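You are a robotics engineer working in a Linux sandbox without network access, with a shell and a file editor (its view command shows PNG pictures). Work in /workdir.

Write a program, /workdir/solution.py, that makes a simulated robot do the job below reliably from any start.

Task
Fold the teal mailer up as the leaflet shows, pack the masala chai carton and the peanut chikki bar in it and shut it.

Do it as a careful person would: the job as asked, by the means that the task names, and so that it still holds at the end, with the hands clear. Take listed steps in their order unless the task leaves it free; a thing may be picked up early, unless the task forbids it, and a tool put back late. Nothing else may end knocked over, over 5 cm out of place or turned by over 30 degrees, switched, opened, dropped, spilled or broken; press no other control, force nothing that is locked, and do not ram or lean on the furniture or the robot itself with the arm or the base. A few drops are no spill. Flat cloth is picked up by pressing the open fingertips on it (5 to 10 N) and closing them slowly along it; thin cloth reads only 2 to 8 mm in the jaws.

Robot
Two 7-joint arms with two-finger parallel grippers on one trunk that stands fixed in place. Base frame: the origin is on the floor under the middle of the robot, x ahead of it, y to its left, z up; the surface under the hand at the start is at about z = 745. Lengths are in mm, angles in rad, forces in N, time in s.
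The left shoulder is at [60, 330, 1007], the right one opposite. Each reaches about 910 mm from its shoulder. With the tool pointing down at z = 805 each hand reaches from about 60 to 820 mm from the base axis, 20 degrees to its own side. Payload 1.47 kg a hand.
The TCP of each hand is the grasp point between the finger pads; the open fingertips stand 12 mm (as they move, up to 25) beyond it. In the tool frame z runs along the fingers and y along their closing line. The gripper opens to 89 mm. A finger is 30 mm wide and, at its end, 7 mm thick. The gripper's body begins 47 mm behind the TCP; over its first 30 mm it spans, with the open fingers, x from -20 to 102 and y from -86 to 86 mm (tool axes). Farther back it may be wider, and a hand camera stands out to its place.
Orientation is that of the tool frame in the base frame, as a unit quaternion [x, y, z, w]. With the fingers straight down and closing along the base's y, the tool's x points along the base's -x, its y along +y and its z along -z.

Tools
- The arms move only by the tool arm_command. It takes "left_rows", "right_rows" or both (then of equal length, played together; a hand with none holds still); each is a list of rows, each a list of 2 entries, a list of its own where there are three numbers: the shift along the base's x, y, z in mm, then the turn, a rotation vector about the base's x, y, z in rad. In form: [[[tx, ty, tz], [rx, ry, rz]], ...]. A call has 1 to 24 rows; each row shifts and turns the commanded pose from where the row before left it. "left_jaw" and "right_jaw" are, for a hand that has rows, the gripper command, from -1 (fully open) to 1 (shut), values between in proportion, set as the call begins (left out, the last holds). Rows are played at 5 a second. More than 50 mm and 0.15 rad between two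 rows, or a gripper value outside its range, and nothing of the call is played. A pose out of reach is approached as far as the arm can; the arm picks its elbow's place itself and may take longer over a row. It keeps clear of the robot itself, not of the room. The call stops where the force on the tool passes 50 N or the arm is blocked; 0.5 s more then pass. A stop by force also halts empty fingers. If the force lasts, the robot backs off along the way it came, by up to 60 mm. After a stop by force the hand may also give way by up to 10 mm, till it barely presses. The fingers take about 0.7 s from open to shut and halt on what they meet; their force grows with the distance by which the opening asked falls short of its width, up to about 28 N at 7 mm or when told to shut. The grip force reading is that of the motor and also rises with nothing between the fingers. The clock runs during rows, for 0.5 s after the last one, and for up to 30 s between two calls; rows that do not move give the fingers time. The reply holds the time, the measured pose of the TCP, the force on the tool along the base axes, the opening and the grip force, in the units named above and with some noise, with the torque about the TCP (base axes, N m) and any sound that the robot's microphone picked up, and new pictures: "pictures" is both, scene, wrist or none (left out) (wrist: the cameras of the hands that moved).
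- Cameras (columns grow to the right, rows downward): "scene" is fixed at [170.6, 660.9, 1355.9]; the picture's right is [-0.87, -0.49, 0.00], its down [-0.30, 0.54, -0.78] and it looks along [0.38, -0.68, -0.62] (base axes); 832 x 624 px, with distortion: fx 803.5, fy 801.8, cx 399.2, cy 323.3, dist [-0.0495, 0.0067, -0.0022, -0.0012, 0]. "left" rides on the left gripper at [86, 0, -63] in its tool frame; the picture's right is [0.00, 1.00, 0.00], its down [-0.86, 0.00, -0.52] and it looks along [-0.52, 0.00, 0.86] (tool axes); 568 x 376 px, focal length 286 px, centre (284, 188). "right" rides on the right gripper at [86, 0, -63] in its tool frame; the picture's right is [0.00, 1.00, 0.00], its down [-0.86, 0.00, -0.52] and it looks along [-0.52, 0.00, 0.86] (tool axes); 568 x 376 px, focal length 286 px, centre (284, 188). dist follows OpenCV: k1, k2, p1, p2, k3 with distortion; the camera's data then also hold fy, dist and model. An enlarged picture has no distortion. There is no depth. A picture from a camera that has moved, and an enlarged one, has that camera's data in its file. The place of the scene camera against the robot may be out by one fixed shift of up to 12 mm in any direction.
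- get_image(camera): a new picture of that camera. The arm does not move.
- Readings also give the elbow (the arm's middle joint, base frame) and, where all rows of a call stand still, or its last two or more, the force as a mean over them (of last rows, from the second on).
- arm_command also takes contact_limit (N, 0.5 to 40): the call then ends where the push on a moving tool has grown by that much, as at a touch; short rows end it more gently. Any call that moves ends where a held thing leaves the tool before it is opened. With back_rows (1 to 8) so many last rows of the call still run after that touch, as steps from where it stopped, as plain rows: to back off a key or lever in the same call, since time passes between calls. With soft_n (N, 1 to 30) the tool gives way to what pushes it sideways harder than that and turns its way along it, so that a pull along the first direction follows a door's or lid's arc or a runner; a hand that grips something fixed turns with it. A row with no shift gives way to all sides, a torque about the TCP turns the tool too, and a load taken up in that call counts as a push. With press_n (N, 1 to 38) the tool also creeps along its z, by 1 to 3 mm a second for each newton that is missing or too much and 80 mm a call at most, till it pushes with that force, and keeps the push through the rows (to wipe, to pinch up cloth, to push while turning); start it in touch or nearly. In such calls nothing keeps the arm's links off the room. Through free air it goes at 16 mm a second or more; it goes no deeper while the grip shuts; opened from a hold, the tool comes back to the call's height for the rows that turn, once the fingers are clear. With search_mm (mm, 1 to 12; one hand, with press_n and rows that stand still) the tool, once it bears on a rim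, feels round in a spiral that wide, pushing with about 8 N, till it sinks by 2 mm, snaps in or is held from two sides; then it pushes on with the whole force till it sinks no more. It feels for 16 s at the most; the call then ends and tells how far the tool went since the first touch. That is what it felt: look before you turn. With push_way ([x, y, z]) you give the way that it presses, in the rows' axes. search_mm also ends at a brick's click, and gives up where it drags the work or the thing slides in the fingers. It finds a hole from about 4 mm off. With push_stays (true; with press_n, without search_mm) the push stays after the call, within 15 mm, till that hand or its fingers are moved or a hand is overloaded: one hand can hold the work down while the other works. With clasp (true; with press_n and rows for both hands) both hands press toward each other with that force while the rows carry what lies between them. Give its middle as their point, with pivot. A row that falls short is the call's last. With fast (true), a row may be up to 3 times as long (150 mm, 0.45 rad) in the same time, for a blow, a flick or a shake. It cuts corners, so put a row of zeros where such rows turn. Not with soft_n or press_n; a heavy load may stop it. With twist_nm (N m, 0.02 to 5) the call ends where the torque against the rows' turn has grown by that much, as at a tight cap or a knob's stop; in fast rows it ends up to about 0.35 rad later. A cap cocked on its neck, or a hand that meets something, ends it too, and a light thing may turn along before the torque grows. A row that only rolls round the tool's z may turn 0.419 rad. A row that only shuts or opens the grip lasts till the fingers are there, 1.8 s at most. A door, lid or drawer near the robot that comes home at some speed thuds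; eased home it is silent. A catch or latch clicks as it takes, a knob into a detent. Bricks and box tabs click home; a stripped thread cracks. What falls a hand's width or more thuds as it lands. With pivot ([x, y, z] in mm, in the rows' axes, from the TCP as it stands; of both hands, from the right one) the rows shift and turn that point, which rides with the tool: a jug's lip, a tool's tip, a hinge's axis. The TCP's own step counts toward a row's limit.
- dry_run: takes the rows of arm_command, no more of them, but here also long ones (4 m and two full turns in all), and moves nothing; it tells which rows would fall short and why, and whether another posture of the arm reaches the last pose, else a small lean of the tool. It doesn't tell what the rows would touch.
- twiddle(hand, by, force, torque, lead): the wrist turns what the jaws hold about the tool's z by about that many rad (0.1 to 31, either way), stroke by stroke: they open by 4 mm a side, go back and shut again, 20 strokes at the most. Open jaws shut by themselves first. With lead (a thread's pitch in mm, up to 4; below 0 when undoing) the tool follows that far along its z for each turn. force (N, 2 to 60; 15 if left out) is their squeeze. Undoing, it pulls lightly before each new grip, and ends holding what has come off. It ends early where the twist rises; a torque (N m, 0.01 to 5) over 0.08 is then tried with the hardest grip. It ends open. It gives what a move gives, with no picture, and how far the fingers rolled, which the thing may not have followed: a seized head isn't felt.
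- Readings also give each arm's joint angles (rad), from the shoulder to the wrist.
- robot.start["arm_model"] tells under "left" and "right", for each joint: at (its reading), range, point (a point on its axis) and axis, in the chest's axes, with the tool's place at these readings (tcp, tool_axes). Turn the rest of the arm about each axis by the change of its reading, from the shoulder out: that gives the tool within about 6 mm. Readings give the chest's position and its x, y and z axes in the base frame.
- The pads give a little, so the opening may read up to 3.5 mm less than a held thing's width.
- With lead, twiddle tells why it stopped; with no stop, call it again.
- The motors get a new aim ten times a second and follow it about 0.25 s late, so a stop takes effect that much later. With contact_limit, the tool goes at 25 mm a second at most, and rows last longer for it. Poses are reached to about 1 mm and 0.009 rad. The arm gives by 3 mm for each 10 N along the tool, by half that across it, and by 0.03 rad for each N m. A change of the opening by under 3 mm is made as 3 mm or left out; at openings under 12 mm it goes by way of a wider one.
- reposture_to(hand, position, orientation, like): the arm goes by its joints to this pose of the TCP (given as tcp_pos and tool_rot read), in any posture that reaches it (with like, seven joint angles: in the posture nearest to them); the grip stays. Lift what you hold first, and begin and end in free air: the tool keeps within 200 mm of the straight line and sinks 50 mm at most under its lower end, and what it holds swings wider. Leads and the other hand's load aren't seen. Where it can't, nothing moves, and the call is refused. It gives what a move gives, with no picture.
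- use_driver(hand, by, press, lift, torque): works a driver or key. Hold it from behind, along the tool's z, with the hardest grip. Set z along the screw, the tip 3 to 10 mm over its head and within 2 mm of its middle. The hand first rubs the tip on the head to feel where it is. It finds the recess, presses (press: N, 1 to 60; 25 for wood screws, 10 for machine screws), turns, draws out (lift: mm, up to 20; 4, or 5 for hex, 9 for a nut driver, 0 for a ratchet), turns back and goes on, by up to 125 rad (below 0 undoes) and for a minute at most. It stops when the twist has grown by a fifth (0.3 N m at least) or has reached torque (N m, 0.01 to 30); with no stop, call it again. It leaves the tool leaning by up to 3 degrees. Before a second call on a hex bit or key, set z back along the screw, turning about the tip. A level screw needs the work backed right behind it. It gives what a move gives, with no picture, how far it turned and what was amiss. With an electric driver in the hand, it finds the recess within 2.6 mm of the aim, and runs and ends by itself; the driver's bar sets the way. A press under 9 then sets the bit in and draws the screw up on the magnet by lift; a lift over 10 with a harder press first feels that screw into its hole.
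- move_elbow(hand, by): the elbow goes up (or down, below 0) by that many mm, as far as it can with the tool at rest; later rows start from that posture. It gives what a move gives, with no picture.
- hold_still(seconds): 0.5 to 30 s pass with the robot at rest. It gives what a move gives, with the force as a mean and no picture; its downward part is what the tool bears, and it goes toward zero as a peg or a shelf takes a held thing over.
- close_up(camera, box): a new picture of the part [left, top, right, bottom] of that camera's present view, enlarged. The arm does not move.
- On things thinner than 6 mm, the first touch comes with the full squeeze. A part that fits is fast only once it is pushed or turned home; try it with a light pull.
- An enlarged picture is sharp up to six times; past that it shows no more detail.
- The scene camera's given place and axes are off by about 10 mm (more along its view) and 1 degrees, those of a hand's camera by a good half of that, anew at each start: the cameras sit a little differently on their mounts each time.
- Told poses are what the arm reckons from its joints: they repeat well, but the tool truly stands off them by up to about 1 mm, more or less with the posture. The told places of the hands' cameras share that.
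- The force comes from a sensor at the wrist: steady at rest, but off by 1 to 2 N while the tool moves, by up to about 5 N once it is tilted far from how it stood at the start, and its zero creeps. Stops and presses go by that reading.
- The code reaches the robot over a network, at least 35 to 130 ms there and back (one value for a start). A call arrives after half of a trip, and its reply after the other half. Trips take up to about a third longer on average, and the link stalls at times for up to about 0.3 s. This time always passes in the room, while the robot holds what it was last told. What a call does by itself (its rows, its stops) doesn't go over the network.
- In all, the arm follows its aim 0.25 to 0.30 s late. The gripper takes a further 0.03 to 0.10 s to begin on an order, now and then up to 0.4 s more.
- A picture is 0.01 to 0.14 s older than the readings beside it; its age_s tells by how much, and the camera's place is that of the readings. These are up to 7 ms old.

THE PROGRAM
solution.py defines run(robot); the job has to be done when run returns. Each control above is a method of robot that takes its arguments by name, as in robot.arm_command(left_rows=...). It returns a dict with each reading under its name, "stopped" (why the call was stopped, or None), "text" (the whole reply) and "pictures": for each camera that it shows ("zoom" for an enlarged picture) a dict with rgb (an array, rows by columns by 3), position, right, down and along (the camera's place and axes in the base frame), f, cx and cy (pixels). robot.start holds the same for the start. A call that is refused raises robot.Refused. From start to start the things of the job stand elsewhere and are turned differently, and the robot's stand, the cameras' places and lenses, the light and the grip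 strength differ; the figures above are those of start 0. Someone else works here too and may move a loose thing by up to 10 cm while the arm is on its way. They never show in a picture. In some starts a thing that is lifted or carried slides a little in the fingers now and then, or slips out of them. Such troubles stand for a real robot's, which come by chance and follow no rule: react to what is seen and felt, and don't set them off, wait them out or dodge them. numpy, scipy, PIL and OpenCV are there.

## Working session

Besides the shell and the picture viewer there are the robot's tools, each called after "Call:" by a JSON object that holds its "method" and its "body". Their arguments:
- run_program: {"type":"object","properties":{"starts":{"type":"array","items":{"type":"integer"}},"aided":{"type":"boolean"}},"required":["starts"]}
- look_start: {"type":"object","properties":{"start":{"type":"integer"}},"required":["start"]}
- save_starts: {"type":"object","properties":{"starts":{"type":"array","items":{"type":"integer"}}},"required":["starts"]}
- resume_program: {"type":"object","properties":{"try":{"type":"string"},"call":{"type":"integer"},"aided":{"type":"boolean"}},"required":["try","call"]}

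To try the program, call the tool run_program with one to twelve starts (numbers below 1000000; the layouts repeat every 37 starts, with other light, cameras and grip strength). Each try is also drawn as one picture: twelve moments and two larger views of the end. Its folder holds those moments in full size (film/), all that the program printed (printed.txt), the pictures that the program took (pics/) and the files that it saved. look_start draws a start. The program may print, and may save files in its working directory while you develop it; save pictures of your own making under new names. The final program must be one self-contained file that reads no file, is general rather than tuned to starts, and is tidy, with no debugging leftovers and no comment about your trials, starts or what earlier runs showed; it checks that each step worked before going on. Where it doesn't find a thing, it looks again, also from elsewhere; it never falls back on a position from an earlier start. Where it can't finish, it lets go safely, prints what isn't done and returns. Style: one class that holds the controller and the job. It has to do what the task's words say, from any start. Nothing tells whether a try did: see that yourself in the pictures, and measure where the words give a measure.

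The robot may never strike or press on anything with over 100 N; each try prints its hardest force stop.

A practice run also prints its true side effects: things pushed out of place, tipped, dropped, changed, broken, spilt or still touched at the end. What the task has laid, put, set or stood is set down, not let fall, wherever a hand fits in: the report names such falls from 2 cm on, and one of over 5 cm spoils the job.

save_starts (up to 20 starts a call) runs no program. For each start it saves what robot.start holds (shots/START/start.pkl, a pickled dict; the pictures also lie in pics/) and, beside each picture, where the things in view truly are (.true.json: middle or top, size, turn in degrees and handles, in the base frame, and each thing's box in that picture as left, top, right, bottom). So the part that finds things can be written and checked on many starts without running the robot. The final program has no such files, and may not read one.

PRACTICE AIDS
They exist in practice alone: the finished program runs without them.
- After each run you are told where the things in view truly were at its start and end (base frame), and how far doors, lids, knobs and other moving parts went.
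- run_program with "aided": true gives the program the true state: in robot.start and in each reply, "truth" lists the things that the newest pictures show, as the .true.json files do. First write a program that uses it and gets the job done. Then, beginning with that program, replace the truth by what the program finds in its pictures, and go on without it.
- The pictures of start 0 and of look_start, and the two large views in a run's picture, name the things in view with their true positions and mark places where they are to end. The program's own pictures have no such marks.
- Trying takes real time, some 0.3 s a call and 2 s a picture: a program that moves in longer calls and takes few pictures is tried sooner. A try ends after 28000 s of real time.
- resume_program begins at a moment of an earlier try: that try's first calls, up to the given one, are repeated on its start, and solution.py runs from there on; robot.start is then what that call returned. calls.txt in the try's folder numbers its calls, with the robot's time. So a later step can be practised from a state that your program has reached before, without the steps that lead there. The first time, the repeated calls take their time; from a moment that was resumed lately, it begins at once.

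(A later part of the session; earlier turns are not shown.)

```bash
cd /workdir && wc -l src/* && cat src/1head.py src/2motion.py
```

```text
  205 src/1head.py
  128 src/2motion.py
  189 src/3vision.py
   85 src/4things.py
  122 src/5arrange.py
  381 src/6fold.py
  134 src/7pack.py
   71 src/8job.py
   76 src/9dev.py
 1391 total
"""Fold a roll-end tuck-top mailer, pack two things in it and shut it.

One hand holds the card while the other folds it. A hand is named by its sign g
(+1 right, -1 left). Waypoints are written for the right hand in the mailer's frame
(origin under the middle of its floor, X to the right, Y toward the lid) and are
mirrored for the left one. A hand's pose is [x, y, z, azimuth of its camera, lean
toward x, lean toward y]. Lengths are in mm, angles in degrees, forces in N.
"""
import re

import cv2
import numpy as np
from scipy.ndimage import distance_transform_edt
from scipy.optimize import minimize
from scipy.spatial.transform import Rotation

HAND = {1: "right", -1: "left"}
TABLE_Z = 745.0
FULL_OPEN = 88.9
UP = np.array([0.0, 0.0, 1.0])
STILL = (np.zeros(3), np.zeros(3))

# Spots on the shut fingertips (tool x, y): away from the camera, toward it, outer face.
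HEEL, TOE, PAD = (-14.7, 0), (14.7, 0), (0, 4)

# Where a hand presses the mailer to the table: place, play, azimuth, outward lean, fingertip spot, force.
HOLDS = {
    "blank": ((30, 30, 3), 14, 90, 33, PAD, 20),
    "back wall": ((70, 88, 3), 12, 90, 33, PAD, 22),
    "side wall": ((162, 10, 3), 20, 90, 33, PAD, 30),
    "floor": ((38, -9, 3), 12, 0, 26, TOE, 28),
    "rim": ((87, -20, 68), 10, 0, 15, HEEL, 22),
}

# Width, length and height of what is packed, and its place along the mailer's X.
GOODS = {"masala chai carton": ((50, 80, 20), -24), "peanut chikki bar": ((42, 80, 17), 35)}

HALF_CARD = 1.4
BLANK_MIDDLE = 60j
EASY_PLACE = 480 + 0j
FINGER_CREEP = 0.12  # share of its way by which a finger that drags card creeps over it
FLAP_LEAN = 55
TABLE_CELL = 2.5
TABLE_GRID = np.arange(100, 1150, TABLE_CELL)[:, None] + 1j * np.arange(-750, 750, TABLE_CELL)


def mirrored(half):
    return half + [(-x, y) for x, y in half[::-1]]


def blank_panels():
    """Each panel of the flat blank: its parent, a point and the axis of its crease, its outline."""
    ear = [(90, 59.5), (141.5, 59.5), (141.5, 101), (117, 115), (90, 117.5)]
    panels = {
        "floor": (None, None, None, mirrored([(93.4, -56.5), (93.4, 56.5)])),
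        "front": ("floor", (0, -56.5), (-1, 0), mirrored([(90, -56.5), (90, -119.5), (11, -119.5), (6, -110)])),
        "back": ("floor", (0, 56.5), (1, 0), mirrored([(90, 56.5), (90, 119.8)])),
        "lid": ("back", (0, 119.8), (1, 0), mirrored([(82.3, 119.8), (82.3, 229.4)])),
        "flap": ("lid", (0, 229.4), (1, 0),
                 mirrored([(76.5, 229.4), (76.5, 265), (73.8, 275), (66.5, 282.3), (56.5, 285)])),
    }
    for g in HAND:
        sided = {
            "front ear": ("front", 90, [(x, -y) for x, y in ear]),
            "back ear": ("back", 90, ear),
            "outer": ("floor", 93.4, [(93.4, -56.5), (156.3, -56.5), (156.3, 56.5), (93.4, 56.5)]),
            "top": (("outer", g), 156.3, [(156.3, -53), (163.1, -53), (163.1, 53), (156.3, 53)]),
            "inner": (("top", g), 163.1, [(163.1, -52.5), (223.5, -50.5), (223.5, 50.5), (163.1, 52.5)]),
            "wing": ("lid", 82.3, [(82.3, 122.5), (92, 123.3), (102, 130), (112, 138), (124, 151),
                                   (135.5, 169.5), (135.5, 203.5), (82.3, 222.5)]),
        }
        for name, (parent, crease, outline) in sided.items():
            panels[name, g] = (parent, (g * crease, 0), (0, -g), [(g * x, y) for x, y in outline])
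    return panels


PANELS = blank_panels()


def vec(*values):
    return np.array(values, float)


def sind(a):
    return np.sin(np.radians(a))


def cosd(a):
    return np.cos(np.radians(a))


def cis(a):
    return np.exp(1j * np.radians(a))


def wrap(a):
    return (a + 180) % 360 - 180


def turn(x, y, z):
    """Rotation matrix of a rotation vector in degrees."""
    return cv2.Rodrigues(np.radians(vec(x, y, z)))[0]


def raised(places, z):
    """Points in space from places in the plane, given as complex numbers."""
    return np.stack(np.broadcast_arrays(np.real(places), np.imag(places), z), -1)


def tool_axes(azimuth, lean_x, lean_y):
    return turn(-lean_y, lean_x, 0) @ turn(0, 0, azimuth) @ np.diag([1.0, -1, -1])


def tool_angles(axes, near):
    """Azimuth and lean of a tool with these axes; of all equal azimuths the one next to near."""
    up = -axes[:, 2]
    slant = np.hypot(*up[:2])
    lean = up[:2] / max(slant, 1e-9) * np.degrees(np.arctan2(slant, up[2]))
    x = turn(-lean[1], lean[0], 0).T @ axes[:, 0]
    return np.r_[near + wrap(np.degrees(np.arctan2(x[1], x[0])) - near), lean]


def tip_length(opening):
    """How far the fingertips stand beyond the TCP; the fingers swing on links of 55 mm."""
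    return np.sqrt(55 ** 2 - (opening / 2 - 9) ** 2) - 29.9


def on_wall(end, angle, up, x):
    """Point on the outside of the front (end -1) or back (end +1) wall."""
    return vec(x, end * (56.5 + up * cosd(angle) + HALF_CARD * sind(angle)),
               HALF_CARD + up * sind(angle) - HALF_CARD * cosd(angle))


def on_lid(lid, along, flap=0, beyond=0, off=HALF_CARD):
    """Y and z of a point on the outside of the lid or, beyond its end, of the tuck flap."""
    return vec(56.5 - along * sind(lid) - beyond * sind(lid + flap) + off * cosd(lid + flap),
               64.7 + along * cosd(lid) + beyond * cosd(lid + flap) + off * sind(lid + flap))


def on_flap(lid, flap, beyond, off=HALF_CARD):
    return on_lid(lid, 109.6, flap, beyond, off)


def footprint(name, spot):
    """The corners of one of the goods that lies at x, y and turn."""
    width, length, _ = GOODS[name][0]
    return complex(*spot[:2]) + cis(spot[2]) * (vec(-1, 1, 1, -1) * width + 1j * vec(-1, -1, 1, 1) * length) / 2


def rim_points(outline, spacing):
    """Evenly spread points on an outline and their outward normals, as complex numbers."""
    corners = np.array([complex(*p) for p in outline])
    sides = np.roll(corners, -1) - corners
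    outward = -1j * np.sign((corners.conj() * sides).imag.sum())
    points = []
    for corner, side in zip(corners, sides):
        count = max(1, round(abs(side) / spacing))
        points += [(corner + side * (i + 0.5) / count, outward * side / abs(side)) for i in range(count)]
    return np.array(points).T


def both_faces(places):
    return np.vstack([raised(places, 0), raised(places, 2 * HALF_CARD)])


def sample(image, pixels):
    """Values of an image at a table of pixels; zero outside it."""
    return cv2.remap(image, np.clip(pixels, -9, 9999).astype(np.float32), None, cv2.INTER_LINEAR)


def grid_pixels(places):
    cells = (places - TABLE_GRID[0, 0]) / TABLE_CELL
    return np.stack([cells.imag, cells.real], -1)


def on_grid(image, places):
    """Values of a map of the table at these places."""
    return sample(image, grid_pixels(np.atleast_2d(places)))


RIMS = {name: rim_points(panel[3], 6) for name, panel in PANELS.items()}
CORNERS = {name: both_faces(np.array([complex(*p) for p in panel[3]])) for name, panel in PANELS.items()}


class MailerJob:
    """The controller and the job."""

    def __init__(self, robot):
        self.robot = robot
        self.reading = dict(robot.start)
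        self.arm_model = robot.start["arm_model"]
        self.place = vec(0, 0, -90)  # x, y and turn of the mailer
        self.folds = {name: 0.0 for name in PANELS}
        self.tipped = False  # whether it lies on its back wall rather than on its floor
        self.mount = {g: np.zeros(6) for g in HAND}  # shift and turn of each camera on its mount
        self.opening = {g: self.read(g, "opening") for g in HAND}
        self.aim = {g: self.measured(g) for g in HAND}
        self.aim_unsure = {g: False for g in HAND}
        self.holds = {}  # for a hand that holds the mailer: "pinch" or one of HOLDS
        self.goods = {}  # where the things to pack were last seen
        self.edge = None  # a point on the table's near edge, and the heading into the table
        self.room = None  # map of how far it is to anything but bare table
        self.clicks = 0  # heard in the present step
        self.in_work = []  # the folds that the present step may change

    # ------------------------------------------------------------------ readings

    def note(self, reply):
        self.reading.update(reply)
        self.clicks += sum(line.count("click") for line in reply["text"].split("\n") if line.startswith("heard"))

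    def read(self, g, name):
        return np.array(self.reading[f"{HAND[g]}_{name}"], float)

    def measured(self, g):
        """The hand's pose; its azimuth is counted on through the range of the last joint."""
        tcp, axes = self.read(g, "tcp_pos"), Rotation.from_quat(self.read(g, "tool_rot")).as_matrix()
        forearm = tcp - 200 * axes[:, 2] - self.read(g, "elbow")
        near = np.degrees(np.arctan2(forearm[1], forearm[0]) - g * self.read(g, "joint angles")[6])
        return np.r_[tcp, tool_angles(axes, near)]

    def on_hand(self, g, x=0, y=0, back=0):
        """A point given in tool axes from between the fingertips, in the base frame."""
        pose = self.measured(g)
        return pose[:3] + tool_axes(*pose[3:]) @ vec(x, y, tip_length(max(0, self.read(g, "opening"))) - back)

    def tip(self, g, spot=(0, 0)):
        """Where a spot of the fingertips is, in the terms of that hand's waypoints."""
        return self.to_mailer(self.on_hand(g, spot[0], g * spot[1])) * (g, 1, 1)

    @staticmethod
    def require(condition, otherwise):
        if not condition:
            raise RuntimeError(otherwise)

    # ------------------------------------------------------------------ moving

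    def pose(self, g, tip, azimuth, lean=(0, 0), spot=(0, 0), pitch=0, opening=None):
        """The pose for a waypoint; with pitch, the hand is then turned about the mailer's X."""
        heading = (azimuth if g > 0 else 180 - azimuth) + wrap(self.place[2] + 90) - 90
        axes = tool_axes(heading - self.place[2], g * lean[0], lean[1])
        axes = turn(0, 0, self.place[2]) @ turn(pitch, 0, 0) @ axes
        length = tip_length(self.opening[g] if opening is None else opening)
        tcp = self.to_base(vec(*tip) * (g, 1, 1)) - axes @ vec(spot[0], g * spot[1], length)
        return np.r_[tcp, tool_angles(axes, heading)]

    def send(self, rows, jaws=None, **options):
        """One call of arm_command. Tells why it ended early, if that was a touch or a lost hold."""
        for g, opening in (jaws or {}).items():
            options[f"{HAND[g]}_jaw"] = float(np.clip(1 - 2 * opening / FULL_OPEN, -1, 1))
            self.opening[g] = opening
        for g, steps in rows.items():
            options[f"{HAND[g]}_rows"] = np.array(steps).tolist()
        self.note(self.robot.arm_command(**options))
        stopped, text = self.reading["stopped"], self.reading["text"]
        if stopped or "press_n" in options or "now the measured one" in text or "out of reach" in text:
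            for g in rows:
                self.aim[g], self.aim_unsure[g] = self.measured(g), True
        self.require(not re.search("would meet|passed its limit|blocked", text), f"the arm was stopped ({stopped})")
        return stopped

    def move(self, paths, step=45, turn_step=8, dwell=0, carrying=False, **options):
        """Lead the hands through their lists of poses, in step with each other."""
        for g in paths:
            if self.aim_unsure[g] and (np.linalg.norm(self.read(g, "wrist_force")) < 2 or self.tip(g)[2] > 72):
                self.aim[g], self.aim_unsure[g] = self.measured(g), False
        length = max(map(len, paths.values()))
        goals = [np.array([poses[min(i, len(poses) - 1)] for poses in paths.values()]) for i in range(length + dwell)]
        while goals:
            track = [np.array([self.aim[g] for g in paths])]
            for goal in goals:
                way = (goal - track[-1]).reshape(-1, 2, 3)
                count = (np.linalg.norm(way, axis=2) / (step, turn_step)).max()
                track += list(np.linspace(track[-1], goal, max(1, int(np.ceil(count - 1e-6))) + 1)[1:])
            part = np.array(track[:25])
            rows = {}
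            for g, poses in zip(paths, part.swapaxes(0, 1)):
                rows[g] = [(b[:3] - a[:3], Rotation.from_matrix(tool_axes(*b[3:]) @ tool_axes(*a[3:]).T).as_rotvec())
                           for a, b in zip(poses, poses[1:])]
                self.aim[g] = poses[-1]
            stopped = self.send(rows, **options)
            if stopped and (carrying or "held thing" not in stopped):
                return stopped
            row = re.search(r"stopped in row (\d+)", self.reading["text"])
            goals = track[int(row[1]):] if stopped and row else track[25:]
        return None

    def path(self, g, *waypoints, opening=None, **options):
        if opening is not None:
            options["jaws"] = {g: opening}
        return self.move({g: [self.pose(g, *point, opening=opening) for point in waypoints]}, **options)

    def shift(self, g, *offsets, **options):
        """Move by offsets in the base frame, each counted from the present aim."""
        return self.move({g: [self.aim[g] + np.r_[offset, 0, 0, 0] for offset in offsets]}, **options)

    def jaw(self, g, opening, rows=2):
        self.send({g: [STILL] * rows}, {g: opening})

    def press(self, g, newtons, rows, way=-UP, **options):
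        self.send({g: [STILL] * rows}, press_n=newtons, push_way=(way / np.linalg.norm(way)).tolist(), **options)

    def kinematics(self, g, joints):
        """The TCP, the tool's axes and the Jacobian (turns weighed by 200 mm) at these joint angles."""
        model = self.arm_model[HAND[g]]
        axes, origin, hinges = np.eye(3), np.zeros(3), []
        for point, axis, change in zip(model["point"], model["axis"], np.degrees(joints - model["at"])):
            point, axis = axes @ point + origin, axes @ axis
            hinges.append((point, axis))
            spin = turn(*axis * change)
            axes, origin = spin @ axes, spin @ (origin - point) + point
        tcp, (points, directions) = axes @ model["tcp"] + origin, np.swapaxes(hinges, 0, 1)
        jacobian = np.c_[np.cross(directions, tcp - points), 200 * directions].T
        return tcp + self.reading["chest position"], axes @ np.transpose(model["tool_axes"]), jacobian

    def shoulder(self, g):
        return complex(*self.arm_model[HAND[g]]["point"][0][:2])

    def repose(self, g, pose):
        """Go to a pose in free air with the elbow up, over the line from the shoulder to the wrist."""
        heading = np.angle(complex(*pose[:2]) - self.shoulder(g))
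        joints = vec(g * heading, 0, 0, 1.7, 0, 1.4, g * (heading - np.radians(pose[3])))
        for _ in range(40):
            tcp, axes, jacobian = self.kinematics(g, joints)
            miss = np.r_[pose[:3] - tcp, 200 * Rotation.from_matrix(tool_axes(*pose[3:]) @ axes.T).as_rotvec()]
            jacobian[:, 2] = 0
            change = jacobian.T @ np.linalg.solve(jacobian @ jacobian.T + 25 * np.eye(6), miss)
            joints += change * 0.4 / max(0.4, abs(change).max())
        joints = np.clip(joints, *np.transpose(self.arm_model[HAND[g]]["range"]))
        self.note(self.robot.reposture_to(hand=HAND[g], position=pose[:3].tolist(), like=joints.tolist(),
                                          orientation=Rotation.from_matrix(tool_axes(*pose[3:])).as_quat().tolist()))
        self.aim[g], self.aim_unsure[g] = self.measured(g), True
```

```bash
cd /workdir && cat src/7pack.py src/8job.py src/9dev.py; cat build.py lg.sh ed.py
```

```text
    # ------------------------------------------------------------------ packing

    def over_thing(self, g, spot, height, opening):
        """The pose to take a thing by its long sides, with the camera on the freer end."""
        place = complex(*spot[:2])
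        outward = place - self.shoulder(g)
        heading = np.angle(outward, deg=True)

        def freedom(azimuth):
            camera = place + 95 * cis(azimuth)
            tall = self.rim()[self.rim()[:, 2] > TABLE_Z + 70] @ [1, 1j, 0]
            room = np.clip(on_grid(self.room, camera).item(), -10, 40)
            return room + 2 * min(abs(tall - camera).min(), 70) - 4 * max(0, abs(azimuth - heading) - 160)

        azimuth = max(heading + wrap(spot[2] + vec(90, 270) - heading), key=freedom)
        lean = -np.clip((abs(outward) - 680) / 4, 0, 20) * outward / abs(outward)
        tool = azimuth, lean.real, lean.imag
        return np.r_[raised(place, TABLE_Z + height) - tip_length(opening) * tool_axes(*tool)[:, 2], tool]

    def in_box(self, spot):
        return (abs(self.to_mailer(vec(*spot[:2], 0))[:2]) < (90, 56)).all()

    def sight(self, g, name):
        """Where a thing lies on the table or in the box, as the hand's camera sees it now, or None."""
        view = self.snap(g)
        spot = self.find_thing([view], name)
        if spot is not None and self.in_box(spot):
            spot = self.find_thing([view], name, 2 * HALF_CARD)
        return spot

    def seek(self, g, name):
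        """Look for a thing from high over its last place and over the box."""
        for x, y, _ in (self.goods[name], self.to_base((60 * g, -40, 0))):
            for azimuth in (90 * g, 0):
                self.repose(g, vec(min(x, 620), y, 1090, azimuth, 0, 0))
                if (spot := self.sight(g, name)) is not None:
                    return spot
        raise RuntimeError(f"the {name} cannot be made out")

    def packed(self, name, spot):
        """Whether a thing at that spot lies in its half of the box, clear of where the tuck flap and the wings go."""
        x, y, _ = self.to_mailer(raised(footprint(name, spot), 0)).T
        return abs(x).max() < 77 and min(x * np.sign(GOODS[name][1])) > -8 and -47 < y.min() and y.max() < 59

    def hover(self, g, name):
        """Hover over a thing till it is seen where the hand expects it."""
        width = GOODS[name][0][0]
        self.path(g, ((120, -10, 260), 255), opening=width + 24)
        self.repose(g, self.over_thing(g, self.goods[name], 260, width))
        for _ in range(4):
            self.move({g: [self.over_thing(g, self.goods[name], height, width) for height in (250, 110)]})
            spot = self.sight(g, name)
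            if spot is not None and np.linalg.norm((spot - self.goods[name])[:2]) < 15:
                self.goods[name] = spot
                return
            self.shift(g, 150 * UP)
            self.goods[name] = self.seek(g, name) if spot is None else spot
        raise RuntimeError(f"the {name} does not lie still")

    def pick(self, g, name):
        """Take the thing under the hand lightly by its long sides and lift it to just over the walls' height."""
        width, spot = GOODS[name][0][0], self.goods[name]
        floor, above, opening = (3, 75, width + 12) if self.in_box(spot) else (0, 40, width + 24)
        self.move({g: [self.over_thing(g, spot, height, width) for height in (100, 90, above)]}, jaws={g: opening})
        droop = 40 * sind(np.linalg.norm(self.aim[g][4:]))
        touched = self.move({g: [self.over_thing(g, spot, floor + 4 + 0.6 * droop, width)]}, step=3, contact_limit=7)
        self.require(not touched or self.tip(g)[2] < floor + 13, f"the fingers did not get round the {name}")
        self.jaw(g, width - 4, 4)
        self.require(abs(self.read(g, "opening") - width - 0.5) < 3, f"the {name} is not in the fingers")
        self.carry(g, name, [self.aim[g] + np.r_[height * UP, 0, 0, 0] for height in (12, 78 + droop)])

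    def carry(self, g, name, poses, **options):
        stopped = self.move({g: poses}, carrying=True, **options)
        if self.read(g, "opening") < GOODS[name][0][0] - 2.5 or "held thing" in (stopped or ""):
            self.goods[name][:2] = self.on_hand(g)[:2]
            raise RuntimeError(f"the {name} slipped out of the fingers")
        return stopped

    def bring_over_box(self, g, name):
        """Carry a thing low round the lid, while the other hand's camera watches the box."""
        x, y, height = self.tip(g)
        poses = []
        if not self.in_box(self.goods[name]):
            if y > 0:
                poses.append(np.r_[self.pose(g, (max(x, 245), min(y, 110), height), 270)[:3], self.aim[g][3:]])
                poses.append(np.r_[self.pose(g, (245, -10, height), 270)[:3], self.aim[g][3], 0, 0])
            poses.append(self.pose(g, (np.clip(x, 200, 240), min(y, 0), height), 270))
        x = abs(GOODS[name][1])
        poses.append(self.pose(g, (x, -2, height), 270))
        for _ in range(12):
            if not self.stays(-g):
                self.carry(g, name, [np.r_[self.aim[g][:2], TABLE_Z + 270, self.aim[g][3:]]])
                self.carry(g, name, [self.pose(g, (150, -25, 250), 270)])
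                self.look(-g)
                poses = [self.pose(g, tip, 270) for tip in [(x, -25, 250), (x, -25, 110), (x, -2, height)]]
            if not poses:
                return
            self.carry(g, name, [poses.pop(0)])
        raise RuntimeError("the box does not stand still")

    def pack(self, name):
        """Set a thing down on the floor of the box."""
        (width, _, _), x = GOODS[name]
        g, x = (1, x) if x > 0 else (-1, -x)
        self.park(-g, 255)
        self.look(g)
        self.hover(g, name)
        if not self.packed(name, self.goods[name]):
            self.pick(g, name)
            self.bring_over_box(g, name)
            for z, step in [(28, 4), (2, 1.2)]:
                if self.carry(g, name, [self.pose(g, (x, -2, z), 270)], step=step, contact_limit=4):
                    break
            self.require(self.tip(g)[2] < 45, f"the {name} does not go into the box")
            self.jaw(g, width + 8)
            self.path(g, ((x, -2, 100), 270), ((x, 12, 130), 270))
            self.goods[name][:2] = self.on_hand(g)[:2]
            spot = self.sight(g, name)
            self.require(spot is not None, f"the {name} is not seen in the box")
            self.goods[name] = spot
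        self.move({g: [np.r_[self.pose(g, (120, -40, 150), 270)[:3], self.aim[g][3:]]]})
        self.require(self.packed(name, self.goods[name]), f"the {name} lies askew")

    def check_contents(self, g):
        """Look into the box before it is shut, and pack anew what does not lie there."""
        self.park(-g, 255)
        self.look(g)
        self.path(g, ((10, -10, 160), 270), ((10, 12, 130), 270))
        seen = {name: self.sight(g, name) for name in GOODS}
        self.path(g, ((120, -40, 150), 270))
        for name, spot in seen.items():
            if spot is None or not self.packed(name, spot):
                self.pack(name)

    # ------------------------------------------------------------------ the job

    def steps(self):
        """What each step is called, the folds it changes, its method and that method's arguments."""
        yield "finding the things", [], self.survey
        yield "sliding the blank to the table's edge", [], self.arrange_blank
        g = self.nearer_hand()
        yield "folding up the front wall", ["front"], self.fold_front, g
        yield "creasing the back wall", ["back"], self.crease_back, g
        g = self.nearer_hand()
        yield "folding up the back wall", ["back"], self.fold_back, g
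        for side in (g, -g):
            yield f"folding in the {HAND[side]} back ear", [("back ear", side)], self.fold_ear, side, 1
            yield f"folding in the {HAND[side]} front ear", [("front ear", side)], self.fold_ear, side, -1
        for side in (-g, g):
            yield f"rolling the {HAND[side]} side wall", [("outer", side)], self.fold_side, side
        for name in GOODS:
            yield f"packing the {name}", [], self.pack, name
        yield "checking the contents", [], self.check_contents, g
        yield "folding the tuck flap", ["flap"], self.fold_flap, -g
        for side in (-g, g):
            yield f"folding the {HAND[side]} lid wing", [("wing", side)], self.fold_wing, side
        yield "lowering the lid", ["lid"], self.lower_lid, g
        yield "tucking the lid in", ["lid", "flap"], self.tuck_lid, g

    def nearer_hand(self):
        """The hand that has the blank best within its reach, neither too near nor too far."""
        lid = complex(*self.to_base((0, 200, 0))[:2])
        return min(HAND, key=lambda g: abs(abs(lid - self.shoulder(g)) - 620))

    def let_go(self):
        """Free both hands and draw them back along their fingers."""
        for g in sorted(HAND, key=lambda g: g in self.holds):
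            try:
                if g in self.holds:
                    self.release(g)
                else:
                    self.aim[g] = self.measured(g)
                    if self.read(g, "opening") > 1:
                        self.jaw(g, self.read(g, "opening") + 12)
                    back = -tool_axes(*self.aim[g][3:])[:, 2]
                    self.shift(g, 10 * back, np.clip(250 - self.tip(g)[2], 20, 110) * back)
            except (RuntimeError, self.robot.Refused) as trouble:
                print(f"Drawing back the {HAND[g]} hand: {trouble}.")

    def attempt(self, what, folds, method, *arguments):
        """Do one step; after trouble let go, look at what is there and try again."""
        self.in_work, self.clicks = folds, 0
        for again in range(4):
            try:
                if again and folds:
                    self.look(arguments[0], 0)
                method(*arguments)
                return True
            except (RuntimeError, self.robot.Refused) as trouble:
                print(f"Trouble in {what}: {trouble}.")
                self.let_go()
        return False

    def run(self):
        steps = self.steps()
        for step in steps:
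            if not self.attempt(*step):
                print("Not done:", ", ".join([step[0]] + [later[0] for later in steps]) + ".")
                return
        self.let_go()
        print("The mailer is folded, packed and shut.")


def run(robot):
    MailerJob(robot).run()


import pickle, base64, zlib, sys, traceback
np.set_printoptions(precision=1, suppress=True, linewidth=200)
TN = {'front': 'front wall', 'back': 'back wall', 'lid': 'lid', 'flap': 'tuck flap'}
SH = {'front': 'F', 'back': 'B', 'lid': 'lid', 'flap': 'flap'}
for g_ in HAND:
    for k_, v_, s_ in [('front ear', 'front ear', 'fe'), ('back ear', 'back ear', 'be'), ('outer', 'outer wall', 'O'), ('top', 'wall top', 'T'), ('inner', 'inner wall', 'I'), ('wing', 'lid wing', 'w')]:
        TN[k_, g_] = HAND[g_] + ' ' + v_; SH[k_, g_] = HAND[g_][0] + s_
KEEP = 'tipped place folds mount opening aim aim_unsure holds goods clicks edge room in_work T hands'.split()
class Proxy:
    def __init__(s, r, n): s.r = r; s.n = n; s.T = {}; s.now = []; s.Refused = r.Refused; s.start = dict(r.start); s.start.setdefault('arm_model', RESUME and RESUME['arm_model'])
    def __getattr__(s, k):
        def f(**a):
            s.n += 1; r = getattr(s.r, k)(**a); s.now = [t['name'] for t in r.get('truth', [])]
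            s.T.update({t['name']: t for t in r.get('truth', [])})
            x = [l[:200] for l in r['text'].split('\n') if not l.startswith(('clock', 'left_', 'right_', 'chest', 'stops so far')) and 'joints allow' not in l and 'as was asked' not in l]
            if x and k != 'get_image': log('   !', s.n, x)
            return r
        return f
def log(*a):
    with open('log.txt', 'a') as f: print(*a, file=f)
class Dev(MailerJob):
    hands = ()
    def state(s): return {k: getattr(s, k) for k in KEEP if hasattr(s, k)}
    def nearer_hand(s):
        s.nh = getattr(s, 'nh', 0) + 1
        if len(s.hands) < s.nh: s.hands += s.hands[:1] if RESUME and RESUME['k'] > 4 else (super().nearer_hand(),)
        return s.hands[s.nh - 1]
    def note(s, r):
        super().note(r); f = sys._getframe(); names = []
        while f: names.append((f.f_code.co_name, f.f_lineno)); f = f.f_back
        who = next(n for n in names if n[0] not in ('note', 'send', 'move', 'path', 'shift', 'jaw', 'press'))
        M = turn(0, 0, s.place[2])
        with open('moves.txt', 'a') as f: print(s.robot.n, r['clock'], *who, *[f"{HAND[g][0]}{s.tip(g)} F{s.read(g, 'wrist_force') @ M} w{s.read(g, 'opening')}" for g in HAND], file=f)
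        if who[0] in PROBE:
            T = {}
            for cam in ('scene', 'left', 'right'): s.robot.get_image(camera=cam); T.update({k: s.robot.T[k] for k in s.robot.now})
            log('  probe', s.robot.n - 3, who, T.get('teal mailer', {}).get('tilt'), *[f"{SH[k]}={T['teal mailer ' + TN[k]]['now']:.1f}" for k in TN if 'teal mailer ' + TN[k] in T and abs(T['teal mailer ' + TN[k]]['now']) > 2])
        with open('q.txt', 'a') as f: print(s.robot.n, *who, *[f"{s.read(g, 'joint angles')} {s.read(g, 'elbow').round()}" for g in HAND], file=f)
    def view(s, g, picture):
        st = s.state(); st.pop('room', 0)
        pickle.dump(dict(g=g, picture=picture, reading={k: v for k, v in s.reading.items() if k != 'pictures'}, state=st, T=s.robot.T, now=s.robot.now), open(f'v{s.robot.n:03d}.pkl', 'wb'))
        return super().view(g, picture)
    def track(s, views):
        ok = super().track(views); T = s.robot.T; m = T.get('teal mailer')
        tr = lambda k: T['teal mailer ' + TN[k]]['now'] if 'teal mailer ' + TN[k] in s.robot.now else np.nan
        log(' look', s.robot.n, HAND[views[0]['g']][0], 'ok' if ok else 'FAIL', f'{s.agreement:.2f}', s.doubt, s.place, 'err', m and np.r_[s.to_mailer(vec(*m['centre']))[:2], wrap(m['yaw'] - s.place[2]), m['tilt']],
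            *[f'{SH[k]}={s.folds[k]:.0f}/{tr(k):.0f}' for k in TN if k in s.in_work or k in ('front', 'back') or abs(s.folds[k] - tr(k)) > 5])
        return ok
    def sight(s, g, name):
        r = super().sight(g, name); t = s.robot.T.get(name)
        log(' sight', s.robot.n, r, s.fits, t and (t['centre'], t['yaw'] % 180, t['tilt'])); return r
    def slide_blank(s, m, t):
        super().slide_blank(m, t); log(' slid to', s.place, 'crowding', s.crowding(m, t).max().round(), 'goal', np.round(s.work_place()))
    def let_go(s):
        e = sys.exc_info()[1]
        if e:
            log('TROUBLE', s.robot.n, e); s.troubles = getattr(s, 'troubles', 0) + 1; s.robot.get_image(camera='scene')
            if s.troubles > MAXTROUBLE: raise StopIteration
        super().let_go()
    def attempt(s, what, *a):
        s.k = getattr(s, 'k', -1) + 1
        if RESUME and s.k < RESUME['k']: return True
        s.T = s.robot.T
        pickle.dump(dict(s.state(), k=s.k, n=s.robot.n, arm_model=s.arm_model), open(f's{s.k:02d}.pkl', 'wb'))
        log('STEP', s.k, what, 'call', s.robot.n, 't', s.reading['clock'])
        if s.k > LAST: raise StopIteration
        return super().attempt(what, *a)
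def run(robot):
    j = Dev(Proxy(robot, RESUME['n'] if RESUME else 0))
    if RESUME:
        j.__dict__.update({k: RESUME[k] for k in KEEP if k in RESUME}); j.robot.T = j.T
    try: j.run()
    except StopIteration: print('stopped at step', j.k)
    except Exception: print(traceback.format_exc()[-900:])
"""build.py final | build.py [last=N] [trouble=N] [from=runs/X/sNN.pkl]"""
import sys,glob,base64,zlib,pickle
a=dict(x.split('=') for x in sys.argv[1:] if '=' in x)
s=''.join(open(f).read() for f in sorted(glob.glob('src/[1-8]*.py')))
if 'final' in sys.argv: s=''.join(l for l in s.splitlines(True) if '#DEV' not in l)
else:
    s+=open('src/9dev.py').read()+f"LAST={a.get('last',99)}\nMAXTROUBLE={a.get('trouble',0)}\nRESUME=None\nPROBE={a.get('probe','').split(',')}\n"
    if 'from' in a:
        b=open(a['from'],'rb').read()
        if 'at' in a: b=pickle.dumps({**pickle.loads(b),**pickle.load(open(a['from'][:-7]+'v%03d.pkl'%int(a['at']),'rb'))['state'],'n':int(a['at'])})
        s+=f"RESUME=pickle.loads(zlib.decompress(base64.b64decode({base64.b64encode(zlib.compress(b))!r})))\n"; print('resume at call',pickle.loads(b)['n'])
if 'extra' in a: s+=open(a['extra']).read()
compile(s,'solution.py','exec'); open('solution.py','w').write(s)
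#!/bin/bash
# lg.sh run [n lines]: troubles, failed looks, messages and the last lines
for d in runs/$1*; do echo == $d; sed -E 's/ (ok|FAIL) ([0-9.]+) \[[^]]*\]/ \1 \2/; s/; the commanded pose is now the measured one//; s/ [lr][fb]e=9[0-9]\/(89|90)//g; s/ +/ /g; s/^STEP ([0-9]+) .* call/S\1/' $d/log.txt | awk -v n=${2:-2} '{a[NR]=$0} END{for(i=1;i<=NR;i++){ if(a[i]~/^S[0-9]/){split(a[i],w," ");s=w[1]}; if(i>NR-n || (a[i]~/TROUBLE|FAIL|!/ && a[i]!~/click, click/ && !(a[i]~/held thing/ && (s=="S9"||s=="S10")))) print s, a[i]}}' | cut -c1-200; done
def ed(f,*pairs):
    import glob
    f=glob.glob(f'/workdir/src/{f}*.py')[0]; s=open(f).read()
    for a,b in zip(pairs[::2],pairs[1::2]):
        if isinstance(a,tuple):
            i=s.index(a[0]); k=s.index(a[1],i+1) if a[1] else len(s); s=s[:i]+b+s[k:]
        else:
            assert s.count(a)==1,(s.count(a),a); s=s.replace(a,b)
    open(f,'w').write(s)
```

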